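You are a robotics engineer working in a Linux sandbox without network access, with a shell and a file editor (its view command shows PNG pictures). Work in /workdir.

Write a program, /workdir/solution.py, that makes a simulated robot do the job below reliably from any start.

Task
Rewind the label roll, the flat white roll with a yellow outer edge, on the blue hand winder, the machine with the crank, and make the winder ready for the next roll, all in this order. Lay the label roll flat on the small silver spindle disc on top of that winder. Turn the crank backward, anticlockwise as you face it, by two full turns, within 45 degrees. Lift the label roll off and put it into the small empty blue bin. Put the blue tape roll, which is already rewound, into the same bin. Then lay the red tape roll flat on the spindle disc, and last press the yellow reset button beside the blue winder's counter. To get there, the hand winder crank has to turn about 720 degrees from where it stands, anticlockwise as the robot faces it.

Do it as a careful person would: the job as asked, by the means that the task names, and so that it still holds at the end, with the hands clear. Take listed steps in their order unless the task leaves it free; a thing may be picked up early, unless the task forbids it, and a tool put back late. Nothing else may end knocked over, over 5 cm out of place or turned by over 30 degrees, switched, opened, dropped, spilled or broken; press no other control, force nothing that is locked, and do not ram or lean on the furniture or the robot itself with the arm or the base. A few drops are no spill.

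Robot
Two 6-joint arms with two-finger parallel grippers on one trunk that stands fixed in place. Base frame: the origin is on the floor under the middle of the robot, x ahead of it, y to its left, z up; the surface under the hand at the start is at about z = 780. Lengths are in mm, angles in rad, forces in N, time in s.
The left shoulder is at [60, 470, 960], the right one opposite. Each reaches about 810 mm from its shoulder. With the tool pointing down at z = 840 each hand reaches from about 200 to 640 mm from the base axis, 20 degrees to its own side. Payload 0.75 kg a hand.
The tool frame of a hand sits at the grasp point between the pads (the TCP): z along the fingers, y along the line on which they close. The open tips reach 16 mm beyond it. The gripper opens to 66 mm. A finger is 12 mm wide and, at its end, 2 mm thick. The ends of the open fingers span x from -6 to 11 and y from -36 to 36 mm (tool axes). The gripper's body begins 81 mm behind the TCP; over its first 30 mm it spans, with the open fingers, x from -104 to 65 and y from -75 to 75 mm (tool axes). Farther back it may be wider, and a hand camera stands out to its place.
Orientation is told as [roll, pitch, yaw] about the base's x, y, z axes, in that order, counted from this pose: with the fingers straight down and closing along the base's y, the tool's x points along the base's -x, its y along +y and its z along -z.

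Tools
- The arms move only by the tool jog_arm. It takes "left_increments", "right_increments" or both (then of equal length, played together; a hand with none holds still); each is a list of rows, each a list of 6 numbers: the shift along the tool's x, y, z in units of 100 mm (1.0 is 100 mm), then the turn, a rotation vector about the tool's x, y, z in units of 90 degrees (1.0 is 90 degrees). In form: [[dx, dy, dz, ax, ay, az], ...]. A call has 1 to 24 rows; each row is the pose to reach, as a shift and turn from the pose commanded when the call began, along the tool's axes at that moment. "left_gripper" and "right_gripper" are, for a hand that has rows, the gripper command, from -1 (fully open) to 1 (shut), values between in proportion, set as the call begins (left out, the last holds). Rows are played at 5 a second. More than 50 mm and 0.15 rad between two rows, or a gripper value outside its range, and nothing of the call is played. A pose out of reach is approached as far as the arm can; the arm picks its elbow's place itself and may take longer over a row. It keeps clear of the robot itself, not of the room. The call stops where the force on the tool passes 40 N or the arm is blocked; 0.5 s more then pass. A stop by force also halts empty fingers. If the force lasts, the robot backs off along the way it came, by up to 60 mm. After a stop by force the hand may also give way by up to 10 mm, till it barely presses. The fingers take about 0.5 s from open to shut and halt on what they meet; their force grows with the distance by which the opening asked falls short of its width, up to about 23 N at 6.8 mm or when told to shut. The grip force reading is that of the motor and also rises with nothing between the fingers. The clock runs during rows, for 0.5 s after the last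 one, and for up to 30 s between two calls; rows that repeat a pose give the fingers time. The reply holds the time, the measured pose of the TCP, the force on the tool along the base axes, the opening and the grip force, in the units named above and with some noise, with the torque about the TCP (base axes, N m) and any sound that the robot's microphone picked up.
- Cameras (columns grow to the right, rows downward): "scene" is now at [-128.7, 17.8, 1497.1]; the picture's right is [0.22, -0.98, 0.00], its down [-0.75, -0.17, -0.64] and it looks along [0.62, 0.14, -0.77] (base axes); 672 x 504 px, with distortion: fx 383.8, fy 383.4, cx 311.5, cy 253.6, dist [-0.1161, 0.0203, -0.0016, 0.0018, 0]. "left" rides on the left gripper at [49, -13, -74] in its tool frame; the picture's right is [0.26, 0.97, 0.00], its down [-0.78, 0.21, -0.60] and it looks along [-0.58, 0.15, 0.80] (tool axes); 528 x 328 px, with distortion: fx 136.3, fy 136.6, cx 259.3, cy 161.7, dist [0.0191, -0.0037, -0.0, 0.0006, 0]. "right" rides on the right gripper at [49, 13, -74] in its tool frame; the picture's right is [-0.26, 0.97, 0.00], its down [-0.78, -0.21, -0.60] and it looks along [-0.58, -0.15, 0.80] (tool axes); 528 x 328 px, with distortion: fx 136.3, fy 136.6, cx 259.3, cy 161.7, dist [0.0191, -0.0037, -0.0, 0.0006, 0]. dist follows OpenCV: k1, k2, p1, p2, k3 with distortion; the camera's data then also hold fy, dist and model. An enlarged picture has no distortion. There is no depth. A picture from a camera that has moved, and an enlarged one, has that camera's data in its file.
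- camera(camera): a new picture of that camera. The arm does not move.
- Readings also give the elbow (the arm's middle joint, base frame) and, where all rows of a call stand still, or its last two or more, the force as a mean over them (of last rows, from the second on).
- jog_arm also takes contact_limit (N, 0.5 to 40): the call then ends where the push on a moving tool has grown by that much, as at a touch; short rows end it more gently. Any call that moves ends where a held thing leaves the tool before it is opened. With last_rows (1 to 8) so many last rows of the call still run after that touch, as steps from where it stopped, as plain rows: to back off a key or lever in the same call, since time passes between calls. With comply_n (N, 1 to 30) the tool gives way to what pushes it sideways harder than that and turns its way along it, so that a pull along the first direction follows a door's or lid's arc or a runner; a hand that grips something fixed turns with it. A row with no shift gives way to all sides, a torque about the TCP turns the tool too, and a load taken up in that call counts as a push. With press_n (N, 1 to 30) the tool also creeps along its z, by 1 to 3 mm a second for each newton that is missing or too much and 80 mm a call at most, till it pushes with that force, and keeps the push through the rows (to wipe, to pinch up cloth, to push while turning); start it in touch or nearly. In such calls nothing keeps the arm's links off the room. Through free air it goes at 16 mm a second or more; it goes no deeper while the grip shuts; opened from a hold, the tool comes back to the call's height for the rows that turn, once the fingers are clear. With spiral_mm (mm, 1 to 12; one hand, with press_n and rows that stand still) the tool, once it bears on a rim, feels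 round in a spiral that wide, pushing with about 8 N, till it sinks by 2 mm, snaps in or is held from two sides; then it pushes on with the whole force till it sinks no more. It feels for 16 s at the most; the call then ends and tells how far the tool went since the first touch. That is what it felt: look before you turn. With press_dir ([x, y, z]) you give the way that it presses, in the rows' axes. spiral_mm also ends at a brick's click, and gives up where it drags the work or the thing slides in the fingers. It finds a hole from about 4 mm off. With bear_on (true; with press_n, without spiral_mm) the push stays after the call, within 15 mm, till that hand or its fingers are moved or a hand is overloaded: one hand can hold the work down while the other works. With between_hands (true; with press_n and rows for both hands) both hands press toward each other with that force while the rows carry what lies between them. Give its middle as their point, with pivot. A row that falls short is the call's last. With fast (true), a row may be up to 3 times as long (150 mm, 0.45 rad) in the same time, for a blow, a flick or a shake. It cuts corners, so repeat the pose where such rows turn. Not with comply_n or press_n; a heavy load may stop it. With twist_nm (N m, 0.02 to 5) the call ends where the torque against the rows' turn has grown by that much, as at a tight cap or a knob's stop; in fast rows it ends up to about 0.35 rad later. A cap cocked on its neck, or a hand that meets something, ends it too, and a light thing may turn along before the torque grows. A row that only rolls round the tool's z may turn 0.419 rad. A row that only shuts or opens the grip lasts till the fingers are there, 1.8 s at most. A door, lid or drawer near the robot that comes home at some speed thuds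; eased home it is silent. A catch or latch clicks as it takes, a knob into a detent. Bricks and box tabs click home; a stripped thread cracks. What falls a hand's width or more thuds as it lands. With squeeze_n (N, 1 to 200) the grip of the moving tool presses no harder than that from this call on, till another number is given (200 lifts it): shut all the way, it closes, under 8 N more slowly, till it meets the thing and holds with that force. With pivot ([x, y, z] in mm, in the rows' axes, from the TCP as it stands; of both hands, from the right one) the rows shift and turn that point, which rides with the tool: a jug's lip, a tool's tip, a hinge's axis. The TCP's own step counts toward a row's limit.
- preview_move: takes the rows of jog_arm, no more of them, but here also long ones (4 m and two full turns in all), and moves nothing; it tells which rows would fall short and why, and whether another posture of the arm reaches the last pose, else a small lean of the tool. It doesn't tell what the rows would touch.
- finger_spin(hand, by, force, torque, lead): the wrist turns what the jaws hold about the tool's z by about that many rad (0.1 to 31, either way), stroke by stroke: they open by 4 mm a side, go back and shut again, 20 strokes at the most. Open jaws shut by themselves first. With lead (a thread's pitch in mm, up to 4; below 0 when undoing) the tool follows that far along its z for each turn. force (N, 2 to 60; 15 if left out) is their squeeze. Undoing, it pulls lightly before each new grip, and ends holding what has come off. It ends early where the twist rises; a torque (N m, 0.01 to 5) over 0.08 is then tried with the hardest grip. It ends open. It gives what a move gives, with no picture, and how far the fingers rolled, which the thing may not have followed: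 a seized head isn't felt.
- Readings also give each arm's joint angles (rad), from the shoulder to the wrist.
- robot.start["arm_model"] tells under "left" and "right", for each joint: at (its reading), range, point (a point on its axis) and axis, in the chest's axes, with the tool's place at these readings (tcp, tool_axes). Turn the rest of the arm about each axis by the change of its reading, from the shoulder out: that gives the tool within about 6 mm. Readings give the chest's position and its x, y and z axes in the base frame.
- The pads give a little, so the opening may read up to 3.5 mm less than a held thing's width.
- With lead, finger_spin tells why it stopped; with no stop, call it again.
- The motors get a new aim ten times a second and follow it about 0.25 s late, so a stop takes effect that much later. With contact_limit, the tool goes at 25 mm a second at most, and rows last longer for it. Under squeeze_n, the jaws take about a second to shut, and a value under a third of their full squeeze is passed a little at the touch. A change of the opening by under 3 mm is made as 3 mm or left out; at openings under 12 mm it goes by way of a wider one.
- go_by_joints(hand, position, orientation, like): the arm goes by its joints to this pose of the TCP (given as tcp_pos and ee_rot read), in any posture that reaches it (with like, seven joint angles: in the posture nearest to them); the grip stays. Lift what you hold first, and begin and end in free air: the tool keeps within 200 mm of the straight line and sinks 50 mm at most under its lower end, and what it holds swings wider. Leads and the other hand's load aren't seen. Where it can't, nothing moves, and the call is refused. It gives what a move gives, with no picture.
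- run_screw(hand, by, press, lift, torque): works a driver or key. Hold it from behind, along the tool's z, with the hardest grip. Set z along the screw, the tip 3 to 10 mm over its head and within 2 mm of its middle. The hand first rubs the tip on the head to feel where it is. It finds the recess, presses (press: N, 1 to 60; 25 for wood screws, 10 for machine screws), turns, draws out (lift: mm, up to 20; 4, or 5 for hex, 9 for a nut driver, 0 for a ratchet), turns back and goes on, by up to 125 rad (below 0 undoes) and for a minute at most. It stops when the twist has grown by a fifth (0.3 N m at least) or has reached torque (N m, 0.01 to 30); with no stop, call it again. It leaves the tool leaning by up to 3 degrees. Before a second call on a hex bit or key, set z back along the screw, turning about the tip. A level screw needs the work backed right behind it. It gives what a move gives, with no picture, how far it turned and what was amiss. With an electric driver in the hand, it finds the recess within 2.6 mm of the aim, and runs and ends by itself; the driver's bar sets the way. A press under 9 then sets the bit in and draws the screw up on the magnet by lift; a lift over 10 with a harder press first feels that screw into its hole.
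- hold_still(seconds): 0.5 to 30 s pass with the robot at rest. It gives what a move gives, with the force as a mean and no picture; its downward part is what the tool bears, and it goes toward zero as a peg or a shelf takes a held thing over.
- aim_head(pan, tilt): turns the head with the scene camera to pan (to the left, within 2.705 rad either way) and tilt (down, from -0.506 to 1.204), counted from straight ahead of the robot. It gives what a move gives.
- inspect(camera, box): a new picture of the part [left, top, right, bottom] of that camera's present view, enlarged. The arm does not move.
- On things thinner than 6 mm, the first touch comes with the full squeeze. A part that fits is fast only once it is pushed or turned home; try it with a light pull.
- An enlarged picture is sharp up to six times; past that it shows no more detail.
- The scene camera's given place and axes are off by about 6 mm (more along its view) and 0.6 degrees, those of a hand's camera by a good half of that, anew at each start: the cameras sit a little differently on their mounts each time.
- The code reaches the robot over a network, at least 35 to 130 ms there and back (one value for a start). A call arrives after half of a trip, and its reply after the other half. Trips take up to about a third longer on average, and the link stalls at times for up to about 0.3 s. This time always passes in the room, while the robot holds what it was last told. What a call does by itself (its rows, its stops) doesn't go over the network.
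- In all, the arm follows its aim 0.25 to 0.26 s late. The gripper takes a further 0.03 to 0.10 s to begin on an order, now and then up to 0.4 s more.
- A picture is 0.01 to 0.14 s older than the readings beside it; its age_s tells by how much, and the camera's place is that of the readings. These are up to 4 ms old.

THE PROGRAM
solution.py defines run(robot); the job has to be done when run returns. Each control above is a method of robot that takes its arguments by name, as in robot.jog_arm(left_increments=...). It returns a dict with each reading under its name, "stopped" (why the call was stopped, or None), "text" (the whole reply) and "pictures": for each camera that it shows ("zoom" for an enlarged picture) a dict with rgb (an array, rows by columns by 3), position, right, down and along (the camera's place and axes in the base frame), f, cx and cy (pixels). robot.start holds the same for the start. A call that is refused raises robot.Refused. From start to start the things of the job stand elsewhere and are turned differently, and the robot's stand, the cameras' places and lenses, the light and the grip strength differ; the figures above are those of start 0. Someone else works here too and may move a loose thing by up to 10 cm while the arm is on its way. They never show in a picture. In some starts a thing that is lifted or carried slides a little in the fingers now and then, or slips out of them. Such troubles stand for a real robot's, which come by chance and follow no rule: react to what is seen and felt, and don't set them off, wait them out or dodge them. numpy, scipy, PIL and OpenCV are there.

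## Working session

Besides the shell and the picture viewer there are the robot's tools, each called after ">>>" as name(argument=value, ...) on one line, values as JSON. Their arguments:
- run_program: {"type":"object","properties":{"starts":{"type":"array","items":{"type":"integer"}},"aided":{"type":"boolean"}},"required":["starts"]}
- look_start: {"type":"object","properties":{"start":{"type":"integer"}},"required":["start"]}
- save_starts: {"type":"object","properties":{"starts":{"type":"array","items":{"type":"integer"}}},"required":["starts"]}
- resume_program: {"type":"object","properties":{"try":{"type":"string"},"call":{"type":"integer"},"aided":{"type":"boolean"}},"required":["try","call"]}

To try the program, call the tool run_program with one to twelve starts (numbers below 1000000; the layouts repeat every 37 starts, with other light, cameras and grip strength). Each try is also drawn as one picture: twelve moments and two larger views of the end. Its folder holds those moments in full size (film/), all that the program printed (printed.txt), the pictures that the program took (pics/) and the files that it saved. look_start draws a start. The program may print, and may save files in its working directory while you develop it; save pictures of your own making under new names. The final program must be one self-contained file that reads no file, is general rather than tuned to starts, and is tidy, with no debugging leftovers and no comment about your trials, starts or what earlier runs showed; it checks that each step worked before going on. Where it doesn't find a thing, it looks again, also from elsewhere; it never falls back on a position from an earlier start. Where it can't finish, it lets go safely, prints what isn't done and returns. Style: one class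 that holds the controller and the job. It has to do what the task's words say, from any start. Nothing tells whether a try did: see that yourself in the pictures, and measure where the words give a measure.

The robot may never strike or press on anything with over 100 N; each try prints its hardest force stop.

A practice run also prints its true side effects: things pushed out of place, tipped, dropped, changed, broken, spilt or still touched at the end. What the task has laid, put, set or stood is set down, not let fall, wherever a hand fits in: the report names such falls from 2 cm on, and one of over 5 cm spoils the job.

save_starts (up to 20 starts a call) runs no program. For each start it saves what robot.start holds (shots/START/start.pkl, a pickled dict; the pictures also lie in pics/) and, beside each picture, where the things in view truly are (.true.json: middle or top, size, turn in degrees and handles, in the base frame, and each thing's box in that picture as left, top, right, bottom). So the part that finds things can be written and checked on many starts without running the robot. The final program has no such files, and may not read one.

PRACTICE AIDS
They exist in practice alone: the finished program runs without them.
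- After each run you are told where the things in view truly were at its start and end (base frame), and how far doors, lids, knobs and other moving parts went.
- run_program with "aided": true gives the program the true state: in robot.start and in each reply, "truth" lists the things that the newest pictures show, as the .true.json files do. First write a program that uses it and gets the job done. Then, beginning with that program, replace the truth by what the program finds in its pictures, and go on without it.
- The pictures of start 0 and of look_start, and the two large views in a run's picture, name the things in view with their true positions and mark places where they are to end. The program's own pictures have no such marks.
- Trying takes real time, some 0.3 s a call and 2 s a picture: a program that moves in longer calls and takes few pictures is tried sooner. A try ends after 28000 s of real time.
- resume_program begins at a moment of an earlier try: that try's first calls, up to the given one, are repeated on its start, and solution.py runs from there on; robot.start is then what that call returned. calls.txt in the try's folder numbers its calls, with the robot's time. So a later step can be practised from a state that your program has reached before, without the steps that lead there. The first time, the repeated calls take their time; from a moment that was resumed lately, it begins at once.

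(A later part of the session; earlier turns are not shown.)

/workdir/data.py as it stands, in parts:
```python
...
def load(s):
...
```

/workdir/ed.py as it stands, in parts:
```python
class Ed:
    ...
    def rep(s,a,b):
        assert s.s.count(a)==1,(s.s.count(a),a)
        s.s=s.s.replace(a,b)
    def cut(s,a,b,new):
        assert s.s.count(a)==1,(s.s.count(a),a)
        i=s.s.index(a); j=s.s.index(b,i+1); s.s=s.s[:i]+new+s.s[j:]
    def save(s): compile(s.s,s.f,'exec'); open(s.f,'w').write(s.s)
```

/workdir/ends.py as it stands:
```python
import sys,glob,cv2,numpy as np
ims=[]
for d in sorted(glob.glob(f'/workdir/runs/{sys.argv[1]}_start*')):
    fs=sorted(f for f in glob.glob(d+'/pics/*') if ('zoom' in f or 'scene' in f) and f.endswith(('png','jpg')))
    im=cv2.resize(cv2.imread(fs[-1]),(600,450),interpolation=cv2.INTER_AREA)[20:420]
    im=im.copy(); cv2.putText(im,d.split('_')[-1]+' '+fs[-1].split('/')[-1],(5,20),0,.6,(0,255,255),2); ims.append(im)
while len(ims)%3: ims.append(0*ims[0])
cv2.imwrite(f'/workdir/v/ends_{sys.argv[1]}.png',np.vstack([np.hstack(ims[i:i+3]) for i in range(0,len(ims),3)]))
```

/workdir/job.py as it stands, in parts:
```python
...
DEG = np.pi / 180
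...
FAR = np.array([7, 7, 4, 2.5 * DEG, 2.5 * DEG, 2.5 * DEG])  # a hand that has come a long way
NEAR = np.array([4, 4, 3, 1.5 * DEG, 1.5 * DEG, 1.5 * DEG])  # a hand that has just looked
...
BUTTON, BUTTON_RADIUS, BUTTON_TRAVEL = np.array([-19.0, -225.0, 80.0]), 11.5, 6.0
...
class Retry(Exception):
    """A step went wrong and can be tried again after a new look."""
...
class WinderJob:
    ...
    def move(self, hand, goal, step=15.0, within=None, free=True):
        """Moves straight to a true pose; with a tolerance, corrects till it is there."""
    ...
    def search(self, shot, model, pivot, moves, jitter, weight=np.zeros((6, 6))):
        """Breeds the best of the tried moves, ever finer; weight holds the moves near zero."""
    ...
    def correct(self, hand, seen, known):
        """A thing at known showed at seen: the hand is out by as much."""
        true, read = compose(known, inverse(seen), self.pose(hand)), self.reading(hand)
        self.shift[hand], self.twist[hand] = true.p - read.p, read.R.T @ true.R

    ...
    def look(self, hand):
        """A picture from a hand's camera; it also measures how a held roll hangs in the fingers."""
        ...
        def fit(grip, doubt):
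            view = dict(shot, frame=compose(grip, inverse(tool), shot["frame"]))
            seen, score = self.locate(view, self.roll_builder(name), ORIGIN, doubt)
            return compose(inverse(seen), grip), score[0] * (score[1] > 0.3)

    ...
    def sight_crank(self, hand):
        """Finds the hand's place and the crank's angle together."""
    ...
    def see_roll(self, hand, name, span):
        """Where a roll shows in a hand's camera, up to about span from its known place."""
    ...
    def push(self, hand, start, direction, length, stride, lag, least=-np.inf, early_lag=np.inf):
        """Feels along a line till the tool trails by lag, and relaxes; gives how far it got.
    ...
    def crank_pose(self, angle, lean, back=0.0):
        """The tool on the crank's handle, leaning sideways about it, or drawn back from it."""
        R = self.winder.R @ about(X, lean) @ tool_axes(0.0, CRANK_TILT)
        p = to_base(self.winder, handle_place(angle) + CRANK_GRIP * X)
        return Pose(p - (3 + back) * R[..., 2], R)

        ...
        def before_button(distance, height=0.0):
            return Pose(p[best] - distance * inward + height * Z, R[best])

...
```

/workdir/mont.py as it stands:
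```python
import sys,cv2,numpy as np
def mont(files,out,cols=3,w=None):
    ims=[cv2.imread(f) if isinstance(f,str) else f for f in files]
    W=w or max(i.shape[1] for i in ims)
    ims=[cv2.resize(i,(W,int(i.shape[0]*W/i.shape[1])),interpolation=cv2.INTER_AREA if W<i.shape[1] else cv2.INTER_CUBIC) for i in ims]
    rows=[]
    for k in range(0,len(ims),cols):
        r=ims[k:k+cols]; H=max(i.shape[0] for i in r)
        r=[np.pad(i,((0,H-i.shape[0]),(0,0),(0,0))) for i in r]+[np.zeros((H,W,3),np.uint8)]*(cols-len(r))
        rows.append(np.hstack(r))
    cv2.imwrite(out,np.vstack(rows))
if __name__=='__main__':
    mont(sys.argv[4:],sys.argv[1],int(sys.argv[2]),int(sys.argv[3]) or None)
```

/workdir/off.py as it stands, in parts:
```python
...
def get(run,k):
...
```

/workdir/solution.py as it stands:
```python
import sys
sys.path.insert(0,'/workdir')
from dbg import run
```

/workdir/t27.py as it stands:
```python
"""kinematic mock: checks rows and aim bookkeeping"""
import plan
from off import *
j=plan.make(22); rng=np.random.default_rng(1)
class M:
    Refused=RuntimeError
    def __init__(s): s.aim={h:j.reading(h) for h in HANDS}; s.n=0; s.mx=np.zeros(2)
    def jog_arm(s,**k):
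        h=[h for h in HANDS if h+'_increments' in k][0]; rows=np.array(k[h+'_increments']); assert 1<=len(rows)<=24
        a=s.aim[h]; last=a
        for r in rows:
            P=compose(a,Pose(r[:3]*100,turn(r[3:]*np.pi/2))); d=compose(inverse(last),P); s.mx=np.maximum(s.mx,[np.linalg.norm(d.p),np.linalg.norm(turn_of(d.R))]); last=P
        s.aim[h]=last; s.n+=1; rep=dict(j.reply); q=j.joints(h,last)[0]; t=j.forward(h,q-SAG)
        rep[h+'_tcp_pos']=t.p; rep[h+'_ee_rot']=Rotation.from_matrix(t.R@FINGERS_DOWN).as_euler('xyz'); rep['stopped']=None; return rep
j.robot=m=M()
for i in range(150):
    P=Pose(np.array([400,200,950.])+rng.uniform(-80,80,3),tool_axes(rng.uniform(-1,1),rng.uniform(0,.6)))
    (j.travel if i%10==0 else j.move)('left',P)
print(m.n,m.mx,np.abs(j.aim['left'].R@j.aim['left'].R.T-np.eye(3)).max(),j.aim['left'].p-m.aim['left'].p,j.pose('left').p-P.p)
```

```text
truly, at the start (base frame, mm): tag roll middle [330.0, 25.0, 793.0], turned 100.0 degrees; hand winder spindle top [690.0, 290.0, 944.0], turned -90.0 degrees; hand winder crank middle [539.0, 290.0, 900.0], turned to -0.0 degrees (shut 0.0, open 360.0); wound bin middle [374.0, -165.0, 815.0], turned -180.0 degrees; tape roll middle [524.0, -85.0, 789.0], turned 83.0 degrees; tape roll middle [549.0, -211.0, 789.0], turned 99.0 degrees; hand winder reset button middle [566.0, 65.0, 860.0], slid to -0.0 (shut 0.0, open 6.0); wire offcut middle [369.0, 160.0, 784.0], turned -1.0 degrees; wire offcut middle [323.0, 295.0, 784.0], turned 58.0 degrees; wire offcut middle [454.0, 57.0, 784.0], turned -111.0 degrees
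truly, at the end (base frame, mm): tag roll middle [391.0, -207.0, 797.0], turned 86.0 degrees; hand winder spindle top [690.0, 290.0, 944.0], turned -65.0 degrees; hand winder crank middle [539.0, 288.0, 900.0], turned to -715.9 degrees (shut 0.0, open 360.0); wound bin middle [377.0, -164.0, 815.0], turned -180.0 degrees; tape roll middle [353.0, -128.0, 793.0], turned 110.0 degrees; tape roll middle [692.0, 289.0, 953.0], turned 140.0 degrees; hand winder reset button middle [566.0, 65.0, 860.0], slid to -0.0 (shut 0.0, open 6.0); wire offcut middle [323.0, 295.0, 784.0], turned 58.0 degrees; slot liner former power switch middle [564.0, -510.0, 842.0], turned to 0.0 degrees (shut 0.0, open 90.0); bobbin middle [386.0, 695.0, 800.0], turned 180.0 degrees; slot liner former guard middle [688.0, -555.0, 978.0], turned to -0.0 degrees (shut 0.0, open 95.0); bobbin middle [378.0, 780.0, 800.0], turned -154.0 degrees; wire offcut middle [369.0, 160.0, 784.0], turned -1.0 degrees; slot liner former creasing roller middle [710.0, -550.0, 950.0], turned to 0.0 degrees (shut 0.0, open 360.0); hand winder spindle middle [690.0, 290.0, 939.0], turned to -4295.4 degrees (shut 0.0, open 360.0); slot lining bench first drawer middle [467.0, -690.0, 627.0], slid to 0.0 (shut 0.0, open 340.0)
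truly, parts that move: hand winder crank turns from 0 (shut) to 360 (open) degrees: -0 at the start, -715.9 to -0 on the way, -715.9 at the end; hand winder reset button slides from 0 (shut) to 6 (open) mm: -0 at the start, -0 to 6 on the way, -0 at the end; coil winder start button slides from 0 (shut) to 6 (open) mm: -0 at the start, -0 to -0 on the way, -0 at the end; coil winder reset button slides from 0 (shut) to 6 (open) mm: -0 at the start, -0 to -0 on the way, -0 at the end; hand winder spindle turns from 0 (shut) to 360 (open) degrees: -0 at the start, -4295.4 to -0 on the way, -4295.4 at the end; slot liner former power switch turns from 0 (shut) to 90 (open) degrees: 0 at the start, 0 to 0 on the way, 0 at the end; slot liner former guard turns from 0 (shut) to 95 (open) degrees: -0 at the start, -0 to -0 on the way, -0 at the end; slot liner former creasing roller turns from 0 (shut) to 360 (open) degrees: 0 at the start, 0 to 0 on the way, 0 at the end
The job is done.

start 134: the program ran to its end; ended at 500 s after 342 calls; force stops 0; side effects: none; picture: runs/022_start134/film.png
truly, at the start (base frame, mm): tag roll middle [347.0, 89.0, 793.0], turned 5.0 degrees; hand winder spindle top [690.0, 340.0, 944.0], turned -90.0 degrees; hand winder crank middle [539.0, 340.0, 900.0], turned to -0.0 degrees (shut 0.0, open 360.0); wound bin middle [393.0, -100.0, 815.0], turned 160.0 degrees; tape roll middle [552.0, 10.0, 789.0], turned 180.0 degrees; tape roll middle [661.0, -99.0, 789.0], turned -67.0 degrees; hand winder reset button middle [566.0, 115.0, 860.0], slid to -0.0 (shut 0.0, open 6.0); wire offcut middle [417.0, 210.0, 784.0], turned -1.0 degrees; slot liner former power switch middle [564.0, -460.0, 842.0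], turned to 0.0 degrees (shut 0.0, open 90.0); wire offcut middle [371.0, 345.0, 784.0], turned 58.0 degrees; slot liner former guard middle [688.0, -505.0, 978.0], turned to -0.0 degrees (shut 0.0, open 95.0)
truly, at the end (base frame, mm): tag roll middle [372.0, -142.0, 797.0], turned 96.0 degrees; hand winder spindle top [690.0, 340.0, 944.0], turned -68.0 degrees; hand winder crank middle [539.0, 338.0, 900.0], turned to -716.3 degrees (shut 0.0, open 360.0); wound bin middle [396.0, -101.0, 815.0], turned 159.0 degrees; tape roll middle [426.0, -74.0, 793.0], turned 128.0 degrees; tape roll middle [690.0, 344.0, 953.0], turned 18.0 degrees; hand winder reset button middle [566.0, 115.0, 860.0], slid to -0.0 (shut 0.0, open 6.0); wire offcut middle [371.0, 345.0, 784.0], turned 58.0 degrees; slot liner former power switch middle [564.0, -460.0, 842.0], turned to 0.0 degrees (shut 0.0, open 90.0); bobbin middle [386.0, 745.0, 800.0], turned 180.0 degrees; coil winder start button middle [516.0, 710.0, 845.0], slid to -0.0 (shut 0.0, open 6.0); wire offcut middle [417.0, 210.0, 784.0], turned -1.0 degrees; slot liner former guard middle [688.0, -505.0, 978.0], turned to -0.0 degrees (shut 0.0, open 95.0); slot liner former creasing roller middle [710.0, -500.0, 950.0], turned to 0.0 degrees (shut 0.0, open 360.0); coil winder reset button middle [516.0, 780.0, 845.0], slid to -0.0 (shut 0.0, open 6.0); hand winder spindle middle [690.0, 340.0, 939.0], turned to -4297.6 degrees (shut 0.0, open 360.0)
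truly, parts that move: hand winder crank turns from 0 (shut) to 360 (open) degrees: -0 at the start, -717.2 to -0 on the way, -716.3 at the end; hand winder reset button slides from 0 (shut) to 6 (open) mm: -0 at the start, -0 to 6 on the way, -0 at the end; slot liner former power switch turns from 0 (shut) to 90 (open) degrees: 0 at the start, 0 to 0 on the way, 0 at the end; slot liner former guard turns from 0 (shut) to 95 (open) degrees: -0 at the start, -0 to -0 on the way, -0 at the end; coil winder start button slides from 0 (shut) to 6 (open) mm: -0 at the start, -0 to -0 on the way, -0 at the end; coil winder reset button slides from 0 (shut) to 6 (open) mm: -0 at the start, -0 to -0 on the way, -0 at the end; hand winder spindle turns from 0 (shut) to 360 (open) degrees: -0 at the start, -4303.1 to -0 on the way, -4297.6 at the end; slot liner former start button slides from 0 (shut) to 6 (open) mm: -0 at the start, -0 to -0 on the way, -0 at the end
The job is done.
```

```bash
cd /workdir && cp job.py solution.py && for s in 124 127 131 133; do echo "== $s"; grep -n -B5 -A3 "REPLY.*force" runs/022_start$s/log.txt | cut -c1-190; done; python3 ends.py 022
```

```text
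== 124
473-c387 t561   move l [541 61 866] err [-1.1 -1.6 -0.7] 0.2d n 1 F [-15 18 4]
474-c388 t562   move l [543 61 866] err [-1.9 -1.7 -0.9] 0.4d n 1 F [-18 18 4]
475-c389 t562   REPLY jog_arm ['heard: click'] 
476-c389 t562   move l [546 61 866] err [-1.2 -2.4 -1.5] 0.3d n 1 F [-20 21 4]
477-c390 t563   move l [548 61 866] err [-3.4 -3.3 -1.9] 0.4d n 1 F [-21 19 5]
478:c391 t563   REPLY jog_arm [] stopped in row 1 (left hand): the force on the tool passed its limit at 40 N (th
479-c391 t564   push #67 got 14.1 of 23 truth {}
480-c392 t566   move l [489 61 866] err [5.2 1.6 11.1] 1.1d n 1 F [13 -18 -7]
481-c392 t566  bring label roll bin
== 127
412-c352 t504   move l [602 152 866] err [0.0 -0.4 -0.1] 0.1d n 1 F [-16 13 5]
413-c353 t505   move l [604 152 866] err [-0.4 -0.3 -0.0] 0.3d n 1 F [-17 14 4]
414-c354 t505   REPLY jog_arm ['heard: click'] 
415-c354 t505   move l [607 151 866] err [-1.2 -0.3 -0.0] 0.2d n 1 F [-18 14 4]
416-c355 t506   move l [609 151 866] err [-2.1 -0.6 -0.3] 0.5d n 1 F [-28 19 7]
417:c356 t506   REPLY jog_arm [] stopped in row 1 (left hand): the force on the tool passed its limit at 40 N (th
418-c356 t507   push #57 got 15.4 of 23 truth {}
419-c357 t509   move l [550 153 866] err [4.7 -2.9 9.2] 1.4d n 1 F [14 -15 -7]
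420-c357 t509  bring label roll bin
== 131
420-c360 t536   move l [537 111 866] err [-1.1 -1.0 -0.7] 0.3d n 1 F [-15 16 4]
421-c361 t536   REPLY jog_arm ['heard: click'] 
422-c361 t537   move l [539 111 866] err [-1.5 -1.8 -0.8] 0.3d n 1 F [-16 18 4]
423-c362 t538   move l [542 111 866] err [-1.2 -2.0 -0.9] 0.3d n 1 F [-18 19 4]
424-c363 t538   move l [544 111 866] err [-3.3 -2.5 -1.1] 0.4d n 1 F [-24 23 7]
425:c364 t538   REPLY jog_arm [] stopped in row 1 (left hand): the force on the tool passed its limit at 40 N (th
426-c364 t540   push #57 got 16.7 of 23 truth {}
427-c365 t542   move l [482 111 866] err [4.3 -0.8 10.1] 1.3d n 1 F [12 -16 -8]
428-c365 t542  bring label roll bin
== 133
445-c388 t544   move l [540 70 866] err [-0.9 0.0 -0.7] 0.3d n 1 F [-14 18 4]
446-c389 t545   move l [542 70 866] err [-1.8 -0.3 -0.6] 0.4d n 1 F [-14 20 3]
447-c390 t545   REPLY jog_arm ['heard: click'] 
448-c390 t546   move l [545 70 866] err [-1.5 -0.4 -0.5] 0.4d n 1 F [-17 22 3]
449-c391 t546   move l [547 70 866] err [-3.5 -0.8 -0.6] 0.4d n 1 F [-22 24 7]
450:c392 t546   REPLY jog_arm [] stopped in row 1 (left hand): the force on the tool passed its limit at 40 N (th
451-c392 t547   push #60 got 16.5 of 23 truth {}
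452-c393 t549   move l [485 71 866] err [2.9 0.8 10.6] 1.2d n 1 F [11 -17 -7]
453-c393 t549  bring label roll bin
```

```bash
cd /workdir && echo == 124; grep -n -B14 -A8 "does not get" runs/022_start124/log.txt | cut -c1-170 | head -60; echo == 129; grep -n "find_bin\|EXC\|bring\|put \|pick " runs/022_start129/log.txt | cut -c1-170
```

```text
== 124
80-c64 t93   gap l 46 -> 46.5
81-c65 t94   move l [478 344 903] err [-0.1 0.5 2.9] 0.4d n 1 F [14 -1 -5]
82-c67 t98   corr l [-2.4 0.2 -2.0] [-0.2 -0.4 -0.1] shift [-10.7 -8.8 -6.7] tw [3.9 -2.8 2.2]
83-c67 t98   sight_crank #19 72 truth None [0.71 0.70 0.56 0.73 0.59 0.71 0.74]
84-c68 t102   move l [497 339 884] err [0.1 -0.5 -1.4] 0.3d n 1 F [-7 4 3]
85-c69 t103   gap l 0 -> 17.2
86-c70 t104   sweep [72 97] lean [45 19] err [0.2 3.9 -4.1] F [18 -7 -3] q [-0.68 0.91 0.86]
87-c71 t106   sweep [97 123] lean [19 -7] err [-3.5 -1.3 -1.5] F [9 -6 -1] q [-0.14 0.53 0.45]
88-c72 t109   sweep [123 149] lean [-7 -32] err [0.4 -8.4 5.3] F [4 -8 7] q [1.00 0.50 -0.57]
89-c73 t109   stroke #19 shift [-10.7 -8.8 -6.7] F [-2 -2 3]
90-c74 t110   gap l 46 -> 46.0
91-c75 t112   move l [479 333 851] err [0.8 -0.3 1.8] 0.3d n 1 F [14 -3 -7]
92-c77 t116   corr l [-0.4 -1.2 -2.4] [-0.2 -0.3 0.2] shift [-11.1 -10.1 -9.1] tw [4.0 -2.8 1.8]
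93-c77 t116   sight_crank #20 146 truth None [0.41 0.38 0.40 0.45 0.42 0.40 0.47]
94:c79 t120   wind #20 EXC Retry('the left hand does not get where it should') ['[0.38 0.51]', '[0.40 0.32]', '[0.45 0.35]', '[0.42 0.30]', '[0.40 0.43]', '[0.47 0.35]']
95-c79 t120  withdraw 
96-c80 t121   gap l 46 -> 46.0
97-c81 t122   move l [481 280 858] err [0.4 -0.3 -0.3] 0.5d n 1 F [-0 2 -9]
98-c81 t122  wind 
99-c81 t122   bring label roll disc
100-c82 t126    travel l [320 500 1000] err [-0.7 -0.1 5.1] tilt 15 q [0.09 -0.42 2.16 0.08 1.17 -0.07] r336 trim [3 9 1 -2 4 3]
101-c84 t126    find_bin #21 [371 -158 780][0 0 -19] ['[0.72 1.00]', '[0.61 1.00]', '[0.61 1.00]']
102-c84 t126    find_roll #21 label roll [685 284 957][0 -0 0] 0.89 ['[0.89 0.95]', '[0.89 0.95]', '[0.43 0.25]']
== 129
9:c17 t16  find_bin #7 [357 -145 780][0 0 -1] ['[0.72 0.99]', '[0.68 0.99]', '[0.69 0.98]']
16:c19 t23  bring label roll disc
18:c22 t28   find_bin #9 [357 -145 780][0 0 -1] ['[0.73 1.00]', '[0.68 1.00]', '[0.68 1.00]']
23:c22 t28   pick label roll
36:c35 t50   put 
59:c54 t74  bring label roll disc
61:c57 t78   find_bin #15 [357 -145 780][0 0 -1] ['[0.72 0.99]', '[0.69 1.00]', '[0.68 1.00]']
66:c57 t78   bring label roll disc
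185:c172 t268   bring label roll disc
187:c175 t271    find_bin #29 [357 -145 780][0 0 -1] ['[0.72 0.99]', '[0.68 0.99]', '[0.68 0.99]']
192:c176 t271  bring label roll bin
194:c176 t271   pick label roll
207:c189 t291   put 
225:c207 t312  bring label roll bin
227:c210 t317   find_bin #35 [357 -145 780][0 0 -1] ['[0.73 1.00]', '[0.68 0.99]', '[0.68 0.99]']
232:c210 t317   pick label roll
245:c222 t339   put 
250:c225 t345    sight_well #39 EXC Retry('the right camera does not show what it should') ['[0.73 1.00]', '[0.75 1.00]', '[0.21 0.04]', '[0.35 0.05]', '[0.36 0.04]', '[0
251:c225 t345    put #39 EXC Retry('the right camera does not show what it should') ['[0.73 1.00]', '[0.75 1.00]', '[0.21 0.04]', '[0.35 0.05]', '[0.36 0.04]', '[0.41 0.9
252:c225 t345   bring #39 EXC Retry('the right camera does not show what it should') ['[0.73 1.00]', '[0.75 1.00]', '[0.21 0.04]', '[0.35 0.05]', '[0.36 0.04]', '[0.41 0.
254:c225 t345  bring label roll bin
256:c227 t351   find_bin #40 [420 -150 780][0 0 -1] ['[0.78 0.97]', '[0.64 1.00]', '[0.63 1.00]']
260:c227 t351   put 
299:c259 t390  bring label roll bin
301:c262 t395   find_bin #45 [419 -146 780][-0 0 -3] ['[0.79 0.94]', '[0.64 1.00]', '[0.64 1.00]']
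305:c262 t395  bring blue tape roll bin
307:c262 t395   pick blue tape roll
320:c272 t413   put 
336:c288 t429  bring blue tape roll bin
338:c291 t434   find_bin #50 [419 -146 780][-0 0 -2] ['[0.78 0.94]', '[0.64 1.00]', '[0.64 1.00]']
343:c291 t434   pick blue tape roll
356:c304 t455   put 
396:c338 t490  bring blue tape roll bin
398:c341 t494   find_bin #57 [418 -145 780][0 -0 -2] ['[0.78 0.93]', '[0.52 1.00]', '[0.60 0.83]']
402:c341 t494  bring red tape roll disc
404:c341 t494   pick red tape roll
417:c355 t516   put 
434:c373 t534  bring red tape roll disc
436:c376 t540   find_bin #62 [417 -145 780][0 -0 -3] ['[0.76 0.93]', '[0.60 0.82]', '[0.60 0.82]']
441:c376 t540   pick red tape roll
454:c388 t562   put 
475:c404 t583  bring red tape roll disc
477:c407 t587   find_bin #68 [418 -145 780][0 -0 -2] ['[0.76 0.93]', '[0.49 1.00]', '[0.59 0.82]']
481:c407 t587  bring label roll bin
482:c407 t587  bring blue tape roll bin
483:c407 t587  bring red tape roll disc
506:c425 t614  bring label roll bin
508:c428 t620   find_bin #71 [418 -145 780][0 -0 -2] ['[0.77 0.93]', '[0.60 0.83]', '[0.60 0.83]']
512:c428 t620  bring blue tape roll bin
513:c428 t620  bring red tape roll disc
```

View /workdir/v/ends_022.png

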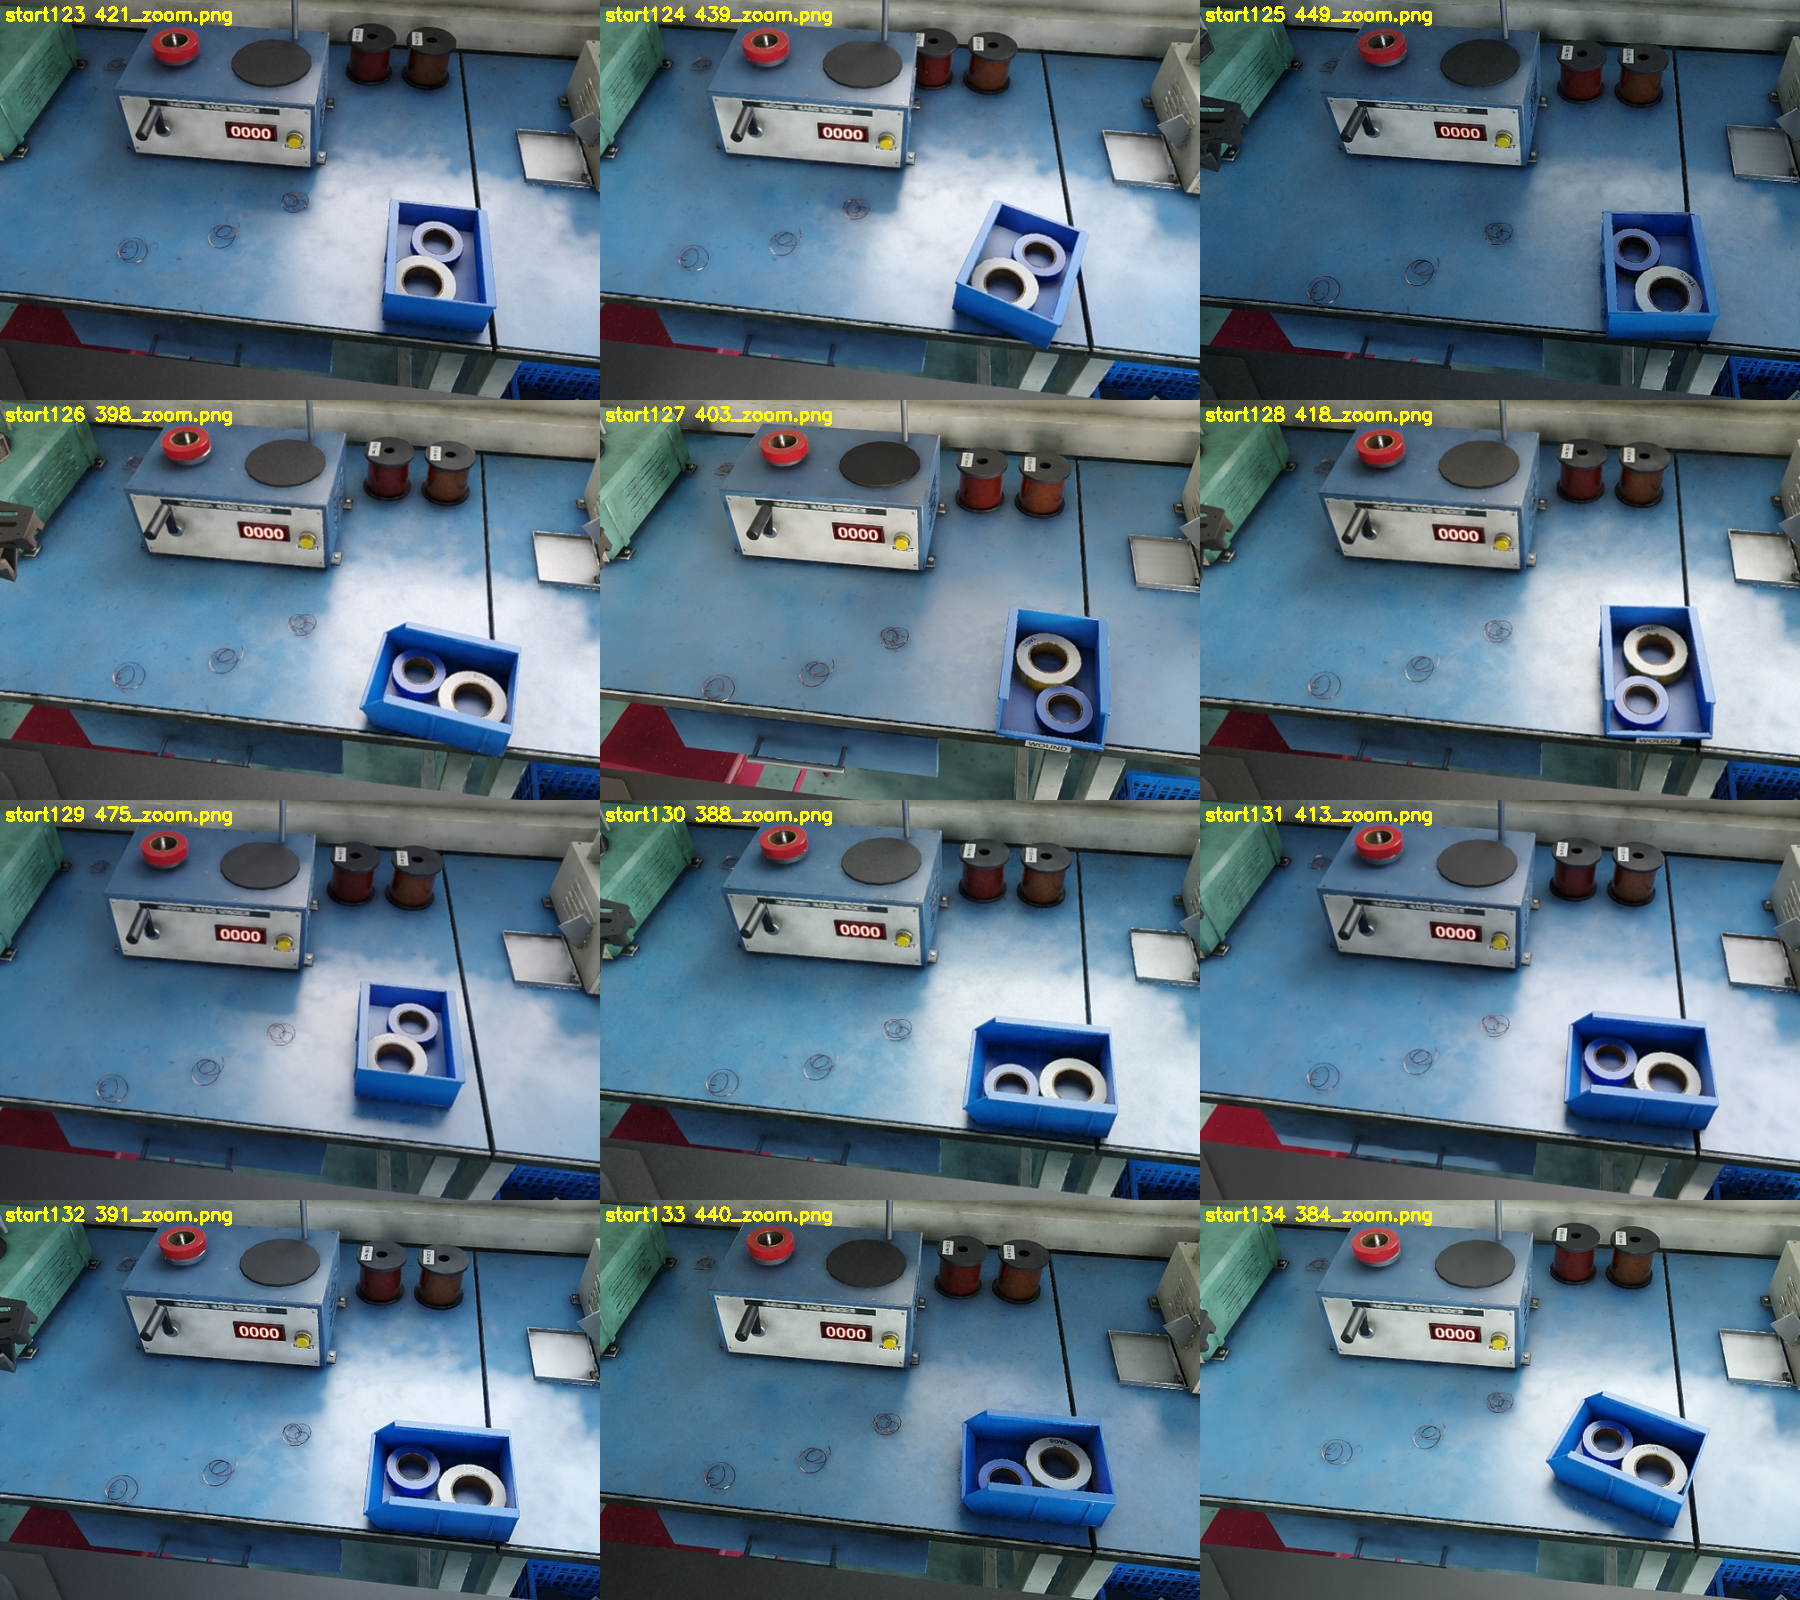

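```bash
cd /workdir && echo "--- all sounds in 022"; cat runs/022_*/log.txt | grep -o "REPLY.*\]" | sort | uniq -c; echo "--- button pushes"; python3 - <<'E'
import glob,re
for d in sorted(glob.glob('runs/01[6-9]_*')+glob.glob('runs/022_*')):
    try: L=open(d+'/log.txt').read().split('\n')
    except: continue
    idx=[i for i,l in enumerate(L) if 'press_reset' in l]
    if not idx: continue
    seg=L[idx[0]:]
    g=[i for i,l in enumerate(seg) if 'gap l 0' in l]
    if not g: continue
    out=[];x0=None
    for l in seg[g[0]+1:]:
        m=re.search(r'move l \[(\d+) .*?err \[(\S+) .*F \[(\S+) (\S+) (\S+)\]',l)
        if m:
            if x0 is None: x0=0;k=0; continue
            k+=1; out.append(f'{2.5*k+float(m[2]):.1f}')
        elif 'click' in l: out.append('C')
        if 'force on' in l: out.append('STOP')
        if ' push ' in l: out.append('got '+re.search(r'got (\S+)',l)[1]); break
    print(d[5:],' '.join(out))
E
python3 - <<'E'
import pickle
raw,st,tr=pickle.load(open('/workdir/runs/022_start124/raw/020.pkl','rb')); print(list(st['reply']))
E
grep -n "look_at_crank\|sight_crank" runs/022_start124/log.txt | cut -c1-140
```

```text
--- all sounds in 022
     12 REPLY jog_arm ['heard: click']
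      4 REPLY jog_arm []
--- button pushes
017_start22 1.9 4.9 6.5 9.3 12.1 14.0 C 15.6 16.8 17.3 got 17.4
017_start39 3.0 4.2 7.1 9.7 11.3 C 13.5 15.1 15.6 got 15.6
017_start46 2.4 4.1 6.5 10.0 11.9 13.9 C 16.3 17.7 STOP got 17.7
017_start54 2.2 4.6 6.8 9.4 11.5 C 14.7 15.9 16.5 16.8 got 16.8
017_start62 3.0 5.7 7.8 11.5 13.7 14.2 C 16.1 17.9 18.2 got 18.2
017_start64 2.3 5.4 8.2 9.1 10.9 C 12.9 14.6 14.6 got 14.6
017_start69 2.5 5.9 7.9 10.2 10.7 C 13.4 15.2 15.7 got 15.7
017_start72 2.6 6.9 7.8 10.0 C 11.4 13.5 13.5 13.8 got 13.9
017_start92 2.4 4.9 7.6 10.4 10.7 C 14.1 14.5 16.1 STOP got 16.2
019_start52 2.7 5.7 7.0 10.6 11.1 C 13.4 15.2 15.6 got 15.6
019_start53 2.8 5.5 7.6 9.8 12.0 C 14.6 16.2 16.6 STOP got 16.6
019_start65 2.8 5.5 7.8 9.7 C 13.0 14.3 14.6 14.8 got 14.8
019_start83 2.9 4.8 7.4 10.3 11.6 C 13.6 15.3 16.2 STOP got 16.2
019_start90 2.2 5.1 6.9 9.3 11.2 C 14.4 15.7 16.1 STOP got 16.2
022_start123 2.9 5.3 8.1 8.8 11.0 C 13.5 14.2 14.6 got 14.7
022_start124 3.3 6.1 7.8 8.9 10.6 C 13.8 14.1 STOP got 14.1
022_start125 3.2 5.0 7.6 9.1 12.3 C 13.6 15.1 15.4 got 15.4
022_start126 3.1 5.5 8.1 10.0 12.7 C 14.1 16.5 17.0 17.1 got 17.1
022_start127 2.1 5.5 7.4 10.0 12.1 C 13.8 15.4 STOP got 15.4
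022_start128 3.3 5.0 7.5 9.5 11.3 C 14.1 15.5 16.0 got 16.0
022_start129 2.0 4.6 8.3 10.1 11.1 12.8 C 15.3 16.3 16.3 got 16.2
022_start130 3.1 4.3 7.3 9.9 C 11.8 13.5 13.8 14.1 got 14.1
022_start131 3.2 5.8 6.5 9.9 11.4 C 13.5 16.3 16.7 STOP got 16.7
022_start132 3.2 5.3 8.2 10.5 12.4 C 14.0 15.9 16.4 16.6 got 16.6
022_start133 2.0 4.9 6.9 9.9 11.6 13.2 C 16.0 16.5 STOP got 16.5
022_start134 2.4 4.8 7.6 9.8 10.1 C 12.7 14.2 14.7 got 14.7
['stopped', 't', 'left_tcp_pos', 'left_ee_rot', 'left_ft_force', 'left_torque', 'left_opening', 'left_gripper_force', 'left_joint angles', 'left_elbow', 'right_tcp_pos', 'right_ee_rot', 'right_ft_force', 'right_torque', 'right_opening', 'right_gripper_force', 'right_joint angles', 'right_elbow', "left joints allow a turn about the tool's z of", 'chest position', 'chest axes', 'head pan, tilt']
8:c16 t17  look_at_crank #6 -1 truth None []
66:c52 t72   look_at_crank #16 -1 truth None []
73:c57 t82   sight_crank #18 -1 truth None [0.76 0.57 0.66 0.74 0.69 0.74 0.73]
83:c67 t98   sight_crank #19 72 truth None [0.71 0.70 0.56 0.73 0.59 0.71 0.74]
93:c77 t116   sight_crank #20 146 truth None [0.41 0.38 0.40 0.45 0.42 0.40 0.47]
105:c85 t126   look_at_crank #22 118 truth None []
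112:c90 t137   sight_crank #24 118 truth None [0.68 0.54 0.50 0.64 0.56 0.68 0.66]
122:c100 t154   sight_crank #25 176 truth None [0.50 0.68 0.51 0.69 0.55 0.71 0.69]
132:c110 t173   sight_crank #26 266 truth None [0.73 0.74 0.62 0.72 0.78 0.77 0.79]
142:c120 t190   sight_crank #27 361 truth None [0.56 0.47 0.58 0.55 0.71 0.63 0.73]
152:c130 t206   sight_crank #28 419 truth None [0.77 0.61 0.62 0.73 0.66 0.74 0.74]
162:c140 t222   sight_crank #29 494 truth None [0.47 0.43 0.42 0.37 0.42 0.38 0.43]
172:c150 t239   sight_crank #30 551 truth None [0.59 0.64 0.55 0.65 0.60 0.71 0.65]
182:c160 t258   sight_crank #31 646 truth None [0.73 0.68 0.62 0.68 0.69 0.69 0.74]
199:c173 t274   look_at_crank #33 734 truth None []
206:c178 t285   sight_crank #35 736 truth None [0.71 0.60 0.70 0.69 0.75 0.77 0.71]
223:c191 t300   look_at_crank #37 720 truth None []
```

View /workdir/runs/022_start124/ov/020.jpg

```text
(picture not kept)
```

```bash
cd /workdir && python3 - <<'E'
import glob,re,numpy as np
best=[]
for d in sorted(glob.glob('runs/01[79]_*')+glob.glob('runs/022_*')):
    try: L=open(d+'/log.txt').read().split('\n')
    except: continue
    exp=None
    for l in L:
        m=re.search(r'sweep \[(\S+) (\S+)\]',l)
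        if m: exp=float(m[2])
        m=re.search(r'look_at_crank #\d+ (\S+)',l)
        if m: exp=float(m[1])
        m=re.search(r'sight_crank #(\d+) (\S+) truth \S+ \[(.*)\]',l)
        if m: best.append((max(map(float,m[3].split())),float(m[2])-exp,d[5:],int(m[1])))
best.sort()
print(len(best)); print(best[:14]); print(np.percentile([b[0] for b in best],[5,25,50,95])); print(np.percentile([b[1] for b in best],[0,2,10,25,50,75,90,98,100]))
print(sorted(best,key=lambda b:-abs(b[1]))[:14])
E
sed -n 142,198p runs/022_start124/log.txt | grep "sweep\|sight_crank" | cut -c1-140; cat ed.py
```

```text
277
[(0.47, -3.0, '022_start124', 20), (0.47, 0.0, '022_start124', 29), (0.57, 0.0, '019_start83', 20), (0.63, 5.0, '019_start53', 20), (0.63, 8.0, '019_start53', 25), (0.65, -10.0, '022_start132', 20), (0.66, -10.0, '017_start62', 23), (0.68, -12.0, '017_start72', 20), (0.68, -10.0, '017_start64', 20), (0.68, -10.0, '017_start64', 25), (0.68, 0.0, '022_start124', 24), (0.69, -13.0, '022_start132', 25), (0.69, -10.0, '022_start134', 23), (0.69, -7.0, '017_start72', 25)]
[0.69 0.75 0.77 0.82]
[-18.  -15.   -8.8  -5.   -2.    0.    3.8   8.   17. ]
[(0.71, -18.0, '022_start124', 25), (0.71, -17.0, '022_start124', 30), (0.73, 17.0, '022_start124', 27), (0.77, -17.0, '017_start64', 21), (0.82, -17.0, '022_start125', 21), (0.73, -15.0, '017_start46', 20), (0.76, -15.0, '019_start83', 29), (0.77, -15.0, '022_start125', 26), (0.8, -15.0, '022_start125', 25), (0.69, -13.0, '022_start132', 25), (0.68, -12.0, '017_start72', 20), (0.77, -12.0, '019_start83', 30), (0.78, -12.0, '017_start69', 25), (0.78, -12.0, '022_start125', 20)]
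c120 t190   sight_crank #27 361 truth None [0.56 0.47 0.58 0.55 0.71 0.63 0.73]
c123 t197   sweep [361 380] lean [45 26] err [0.1 0.8 -5.6] F [18 -12 -2] q [-0.70 1.16 0.83]
c124 t198   sweep [380 399] lean [26 7] err [-1.9 -0.4 -6.0] F [17 -11 -2] q [-0.43 0.84 0.69]
c125 t200   sweep [399 419] lean [7 -13] err [-3.2 -5.9 -4.4] F [18 -12 -4] q [0.07 0.60 0.29]
c130 t206   sight_crank #28 419 truth None [0.77 0.61 0.62 0.73 0.66 0.74 0.74]
c133 t212   sweep [419 444] lean [50 25] err [0.3 0.3 1.5] F [15 -8 0] q [-0.75 1.01 0.86]
c134 t213   sweep [444 469] lean [25 0] err [-3.1 0.4 -3.6] F [14 -8 -1] q [-0.32 0.63 0.58]
c135 t216   sweep [469 494] lean [0 -25] err [-2.3 -8.3 2.8] F [6 -9 5] q [0.68 0.45 -0.30]
c140 t222   sight_crank #29 494 truth None [0.47 0.43 0.42 0.37 0.42 0.38 0.43]
c143 t229   sweep [494 518] lean [50 25] err [-1.1 3.8 -9.9] F [21 -11 -17] q [-0.78 0.96 0.99]
c144 t230   sweep [518 544] lean [25 0] err [-2.6 1.9 -8.2] F [19 -9 -8] q [-0.42 0.57 0.79]
c145 t233   sweep [544 568] lean [0 -25] err [-4.7 -0.2 -8.5] F [20 -10 -13] q [0.64 0.35 -0.15]
c150 t239   sight_crank #30 551 truth None [0.59 0.64 0.55 0.65 0.60 0.71 0.65]
c153 t246   sweep [551 582] lean [35 4] err [-3.1 2.8 -11.3] F [18 -12 -15] q [-0.45 0.76 0.85]
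c154 t248   sweep [582 613] lean [4 -27] err [-5.4 -7.4 -7.8] F [17 -15 -12] q [0.48 0.46 0.11]
c155 t250   sweep [613 644] lean [-27 -58] err [3.7 -5.6 7.3] F [14 -11 5] q [1.56 0.72 -0.83]
c160 t258   sight_crank #31 646 truth None [0.73 0.68 0.62 0.68 0.69 0.69 0.74]
c163 t264   sweep [646 670] lean [35 11] err [-1.1 0.9 -9.4] F [18 -13 -9] q [-0.50 1.04 0.85]
c164 t265   sweep [670 694] lean [11 -13] err [-3.8 -4.3 -7.3] F [18 -14 -7] q [-0.02 0.71 0.51]
c165 t267   sweep [694 719] lean [-13 -38] err [-2.3 -6.8 -2.8] F [9 -11 -1] q [0.83 0.64 -0.26]
class Ed:
    def __init__(s,f='job.py'): s.f=f; s.s=open(f).read()
    def rep(s,a,b):
        assert s.s.count(a)==1,(s.s.count(a),a)
        s.s=s.s.replace(a,b)
    def cut(s,a,b,new):
        assert s.s.count(a)==1,(s.s.count(a),a)
        i=s.s.index(a); j=s.s.index(b,i+1); s.s=s.s[:i]+new+s.s[j:]
    def save(s): compile(s.s,s.f,'exec'); open(s.f,'w').write(s.s)
```

```bash
cd /workdir && python3 - <<'E'
from ed import Ed
e=Ed()
e.cut('''    def sight_crank(self, hand):''','''    def see_roll(''','''    def sight_crank(self, hand):
        """Finds the hand's place and the crank's angle together; gives the angle's change."""
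        shot, fits, expected = self.look(hand), [], self.crank
        for doubt, span in ((NEAR, 10), (NEAR, 40), (FAR, 20)):
            angle = expected
            for offsets in (range(-span, span + 1, 10), (-5, 5), (-2.5, 2.5)):
                for crank in angle + np.array(offsets) * DEG:
                    build = partial(self.build_winder, crank=crank)
                    fits.append((crank, *self.sight(shot, hand, build, self.winder, doubt)))
                angle, seen, score = max(fits, key=lambda fit: fit[2])
            if score > 0.62:
                break
        if score < 0.45:
            raise Retry("the crank is not where it should be")
        self.crank = angle
        self.correct(hand, seen, self.winder)
        return angle - expected

''')
e.rep('''            self.sight_crank(hand)
            self.move(hand, self.crank_pose(self.crank, lean), step=8, within=3)
''','''            if abs(self.sight_crank(hand)) > 14 * DEG:
                continue
            self.move(hand, self.crank_pose(self.crank, lean), step=8, within=3)
''')
e.rep('''        self.reply = self.robot.jog_arm(**options)
''','''        self.reply = self.robot.jog_arm(**options)
        self.clicks += "click" in self.reply["text"]
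''')
e.rep('''        self.fumbles = 0  # setbacks since a roll was last taken up
''','''        self.fumbles = 0  # setbacks since a roll was last taken up
        self.clicks = 0  # that the microphone has heard
''')
e.rep('''        Short of the least distance, where no touch is due yet, the tool has to trail by early_lag.
        """
        got = 0.0
        for distance in np.arange(stride, length + 0.1, stride):
            try:
''','''        Short of the least distance, where no touch is due yet, the tool has to trail by early_lag.
        After a click it goes on by one stride only.
        """
        got, clicks = 0.0, self.clicks
        for distance in np.arange(stride, length + 0.1, stride):
            clicked = self.clicks > clicks
            try:
''')
e.rep('''            if distance - got > (lag if got >= least else early_lag):''','''            if clicked or distance - got > (lag if got >= least else early_lag):''')
e.rep('''        """Presses the button with the shut fingertips; true if it was felt to go home."""''','''        """Presses the button with the shut fingertips, till it is heard to click."""''')
e.rep('''        pushed = self.push(hand, before_button(8), inward, 8 + BUTTON_TRAVEL + 9, 2.5, 4.0, 11.0)
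        self.move(hand, before_button(50), step=10)
        return 2 < pushed - 8 < BUTTON_TRAVEL + 4.5
''','''        clicks = self.clicks
        self.push(hand, before_button(8), inward, 8 + BUTTON_TRAVEL + 9, 2.5, 4.0, 11.0)
        self.move(hand, before_button(50), step=10)
        if self.clicks == clicks:
            raise Retry("the reset button did not click")
        return True
''')
e.save()
E
cat > t36.py <<'E'
from off import *
import time
for run,k in (('022_start124',20),('022_start124',29),('019_start83',20),('019_start53',20),('022_start124',25),('022_start124',27),('022_start123',19)):
    j,sh,truth=get(run,k); c=j.crank; t=time.time(); sc=[]
    s0=j.sight
    def sight(*a,**kw):
        r=s0(*a,**kw); sc.append(round(float(r[1]),2)); return r
    j.sight=sight
    try: d=j.sight_crank('left'); print(run,k,round(c/DEG),round(d/DEG,1),max(sc),len(sc),round(time.time()-t,1),[t['now'] for t in truth or [] if t['name']=='hand winder crank'])
    except Retry as w: print(run,k,w,sc)
E
python3 t36.py; grep -n "text" t27.py | head; python3 t27.py | tail -1
```

```text
022_start124 20 149 -25.0 0.65 20 5.7 []
022_start124 29 494 -22.5 0.64 20 5.8 []
019_start83 20 149 -22.5 0.73 20 5.5 [-127.6]
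019_start53 20 149 5.0 0.63 7 2.1 [-152.5]
022_start124 25 194 -15.0 0.72 7 2.0 []
022_start124 27 344 17.5 0.73 7 1.9 []
022_start123 19 75 -5.0 0.77 7 2.2 []
150 [34.88  0.13] 3.3306690738754696e-15 [-0. -0.  0.] [-2.16  0.31  0.93]
```

```bash
cd /workdir && awk 'length>100' job.py | wc -l && cp job.py v/job_023.py && printf "import sys\nsys.path.insert(0,'/workdir')\nfrom dbg import run\n" > solution.py
```

```text
0
```

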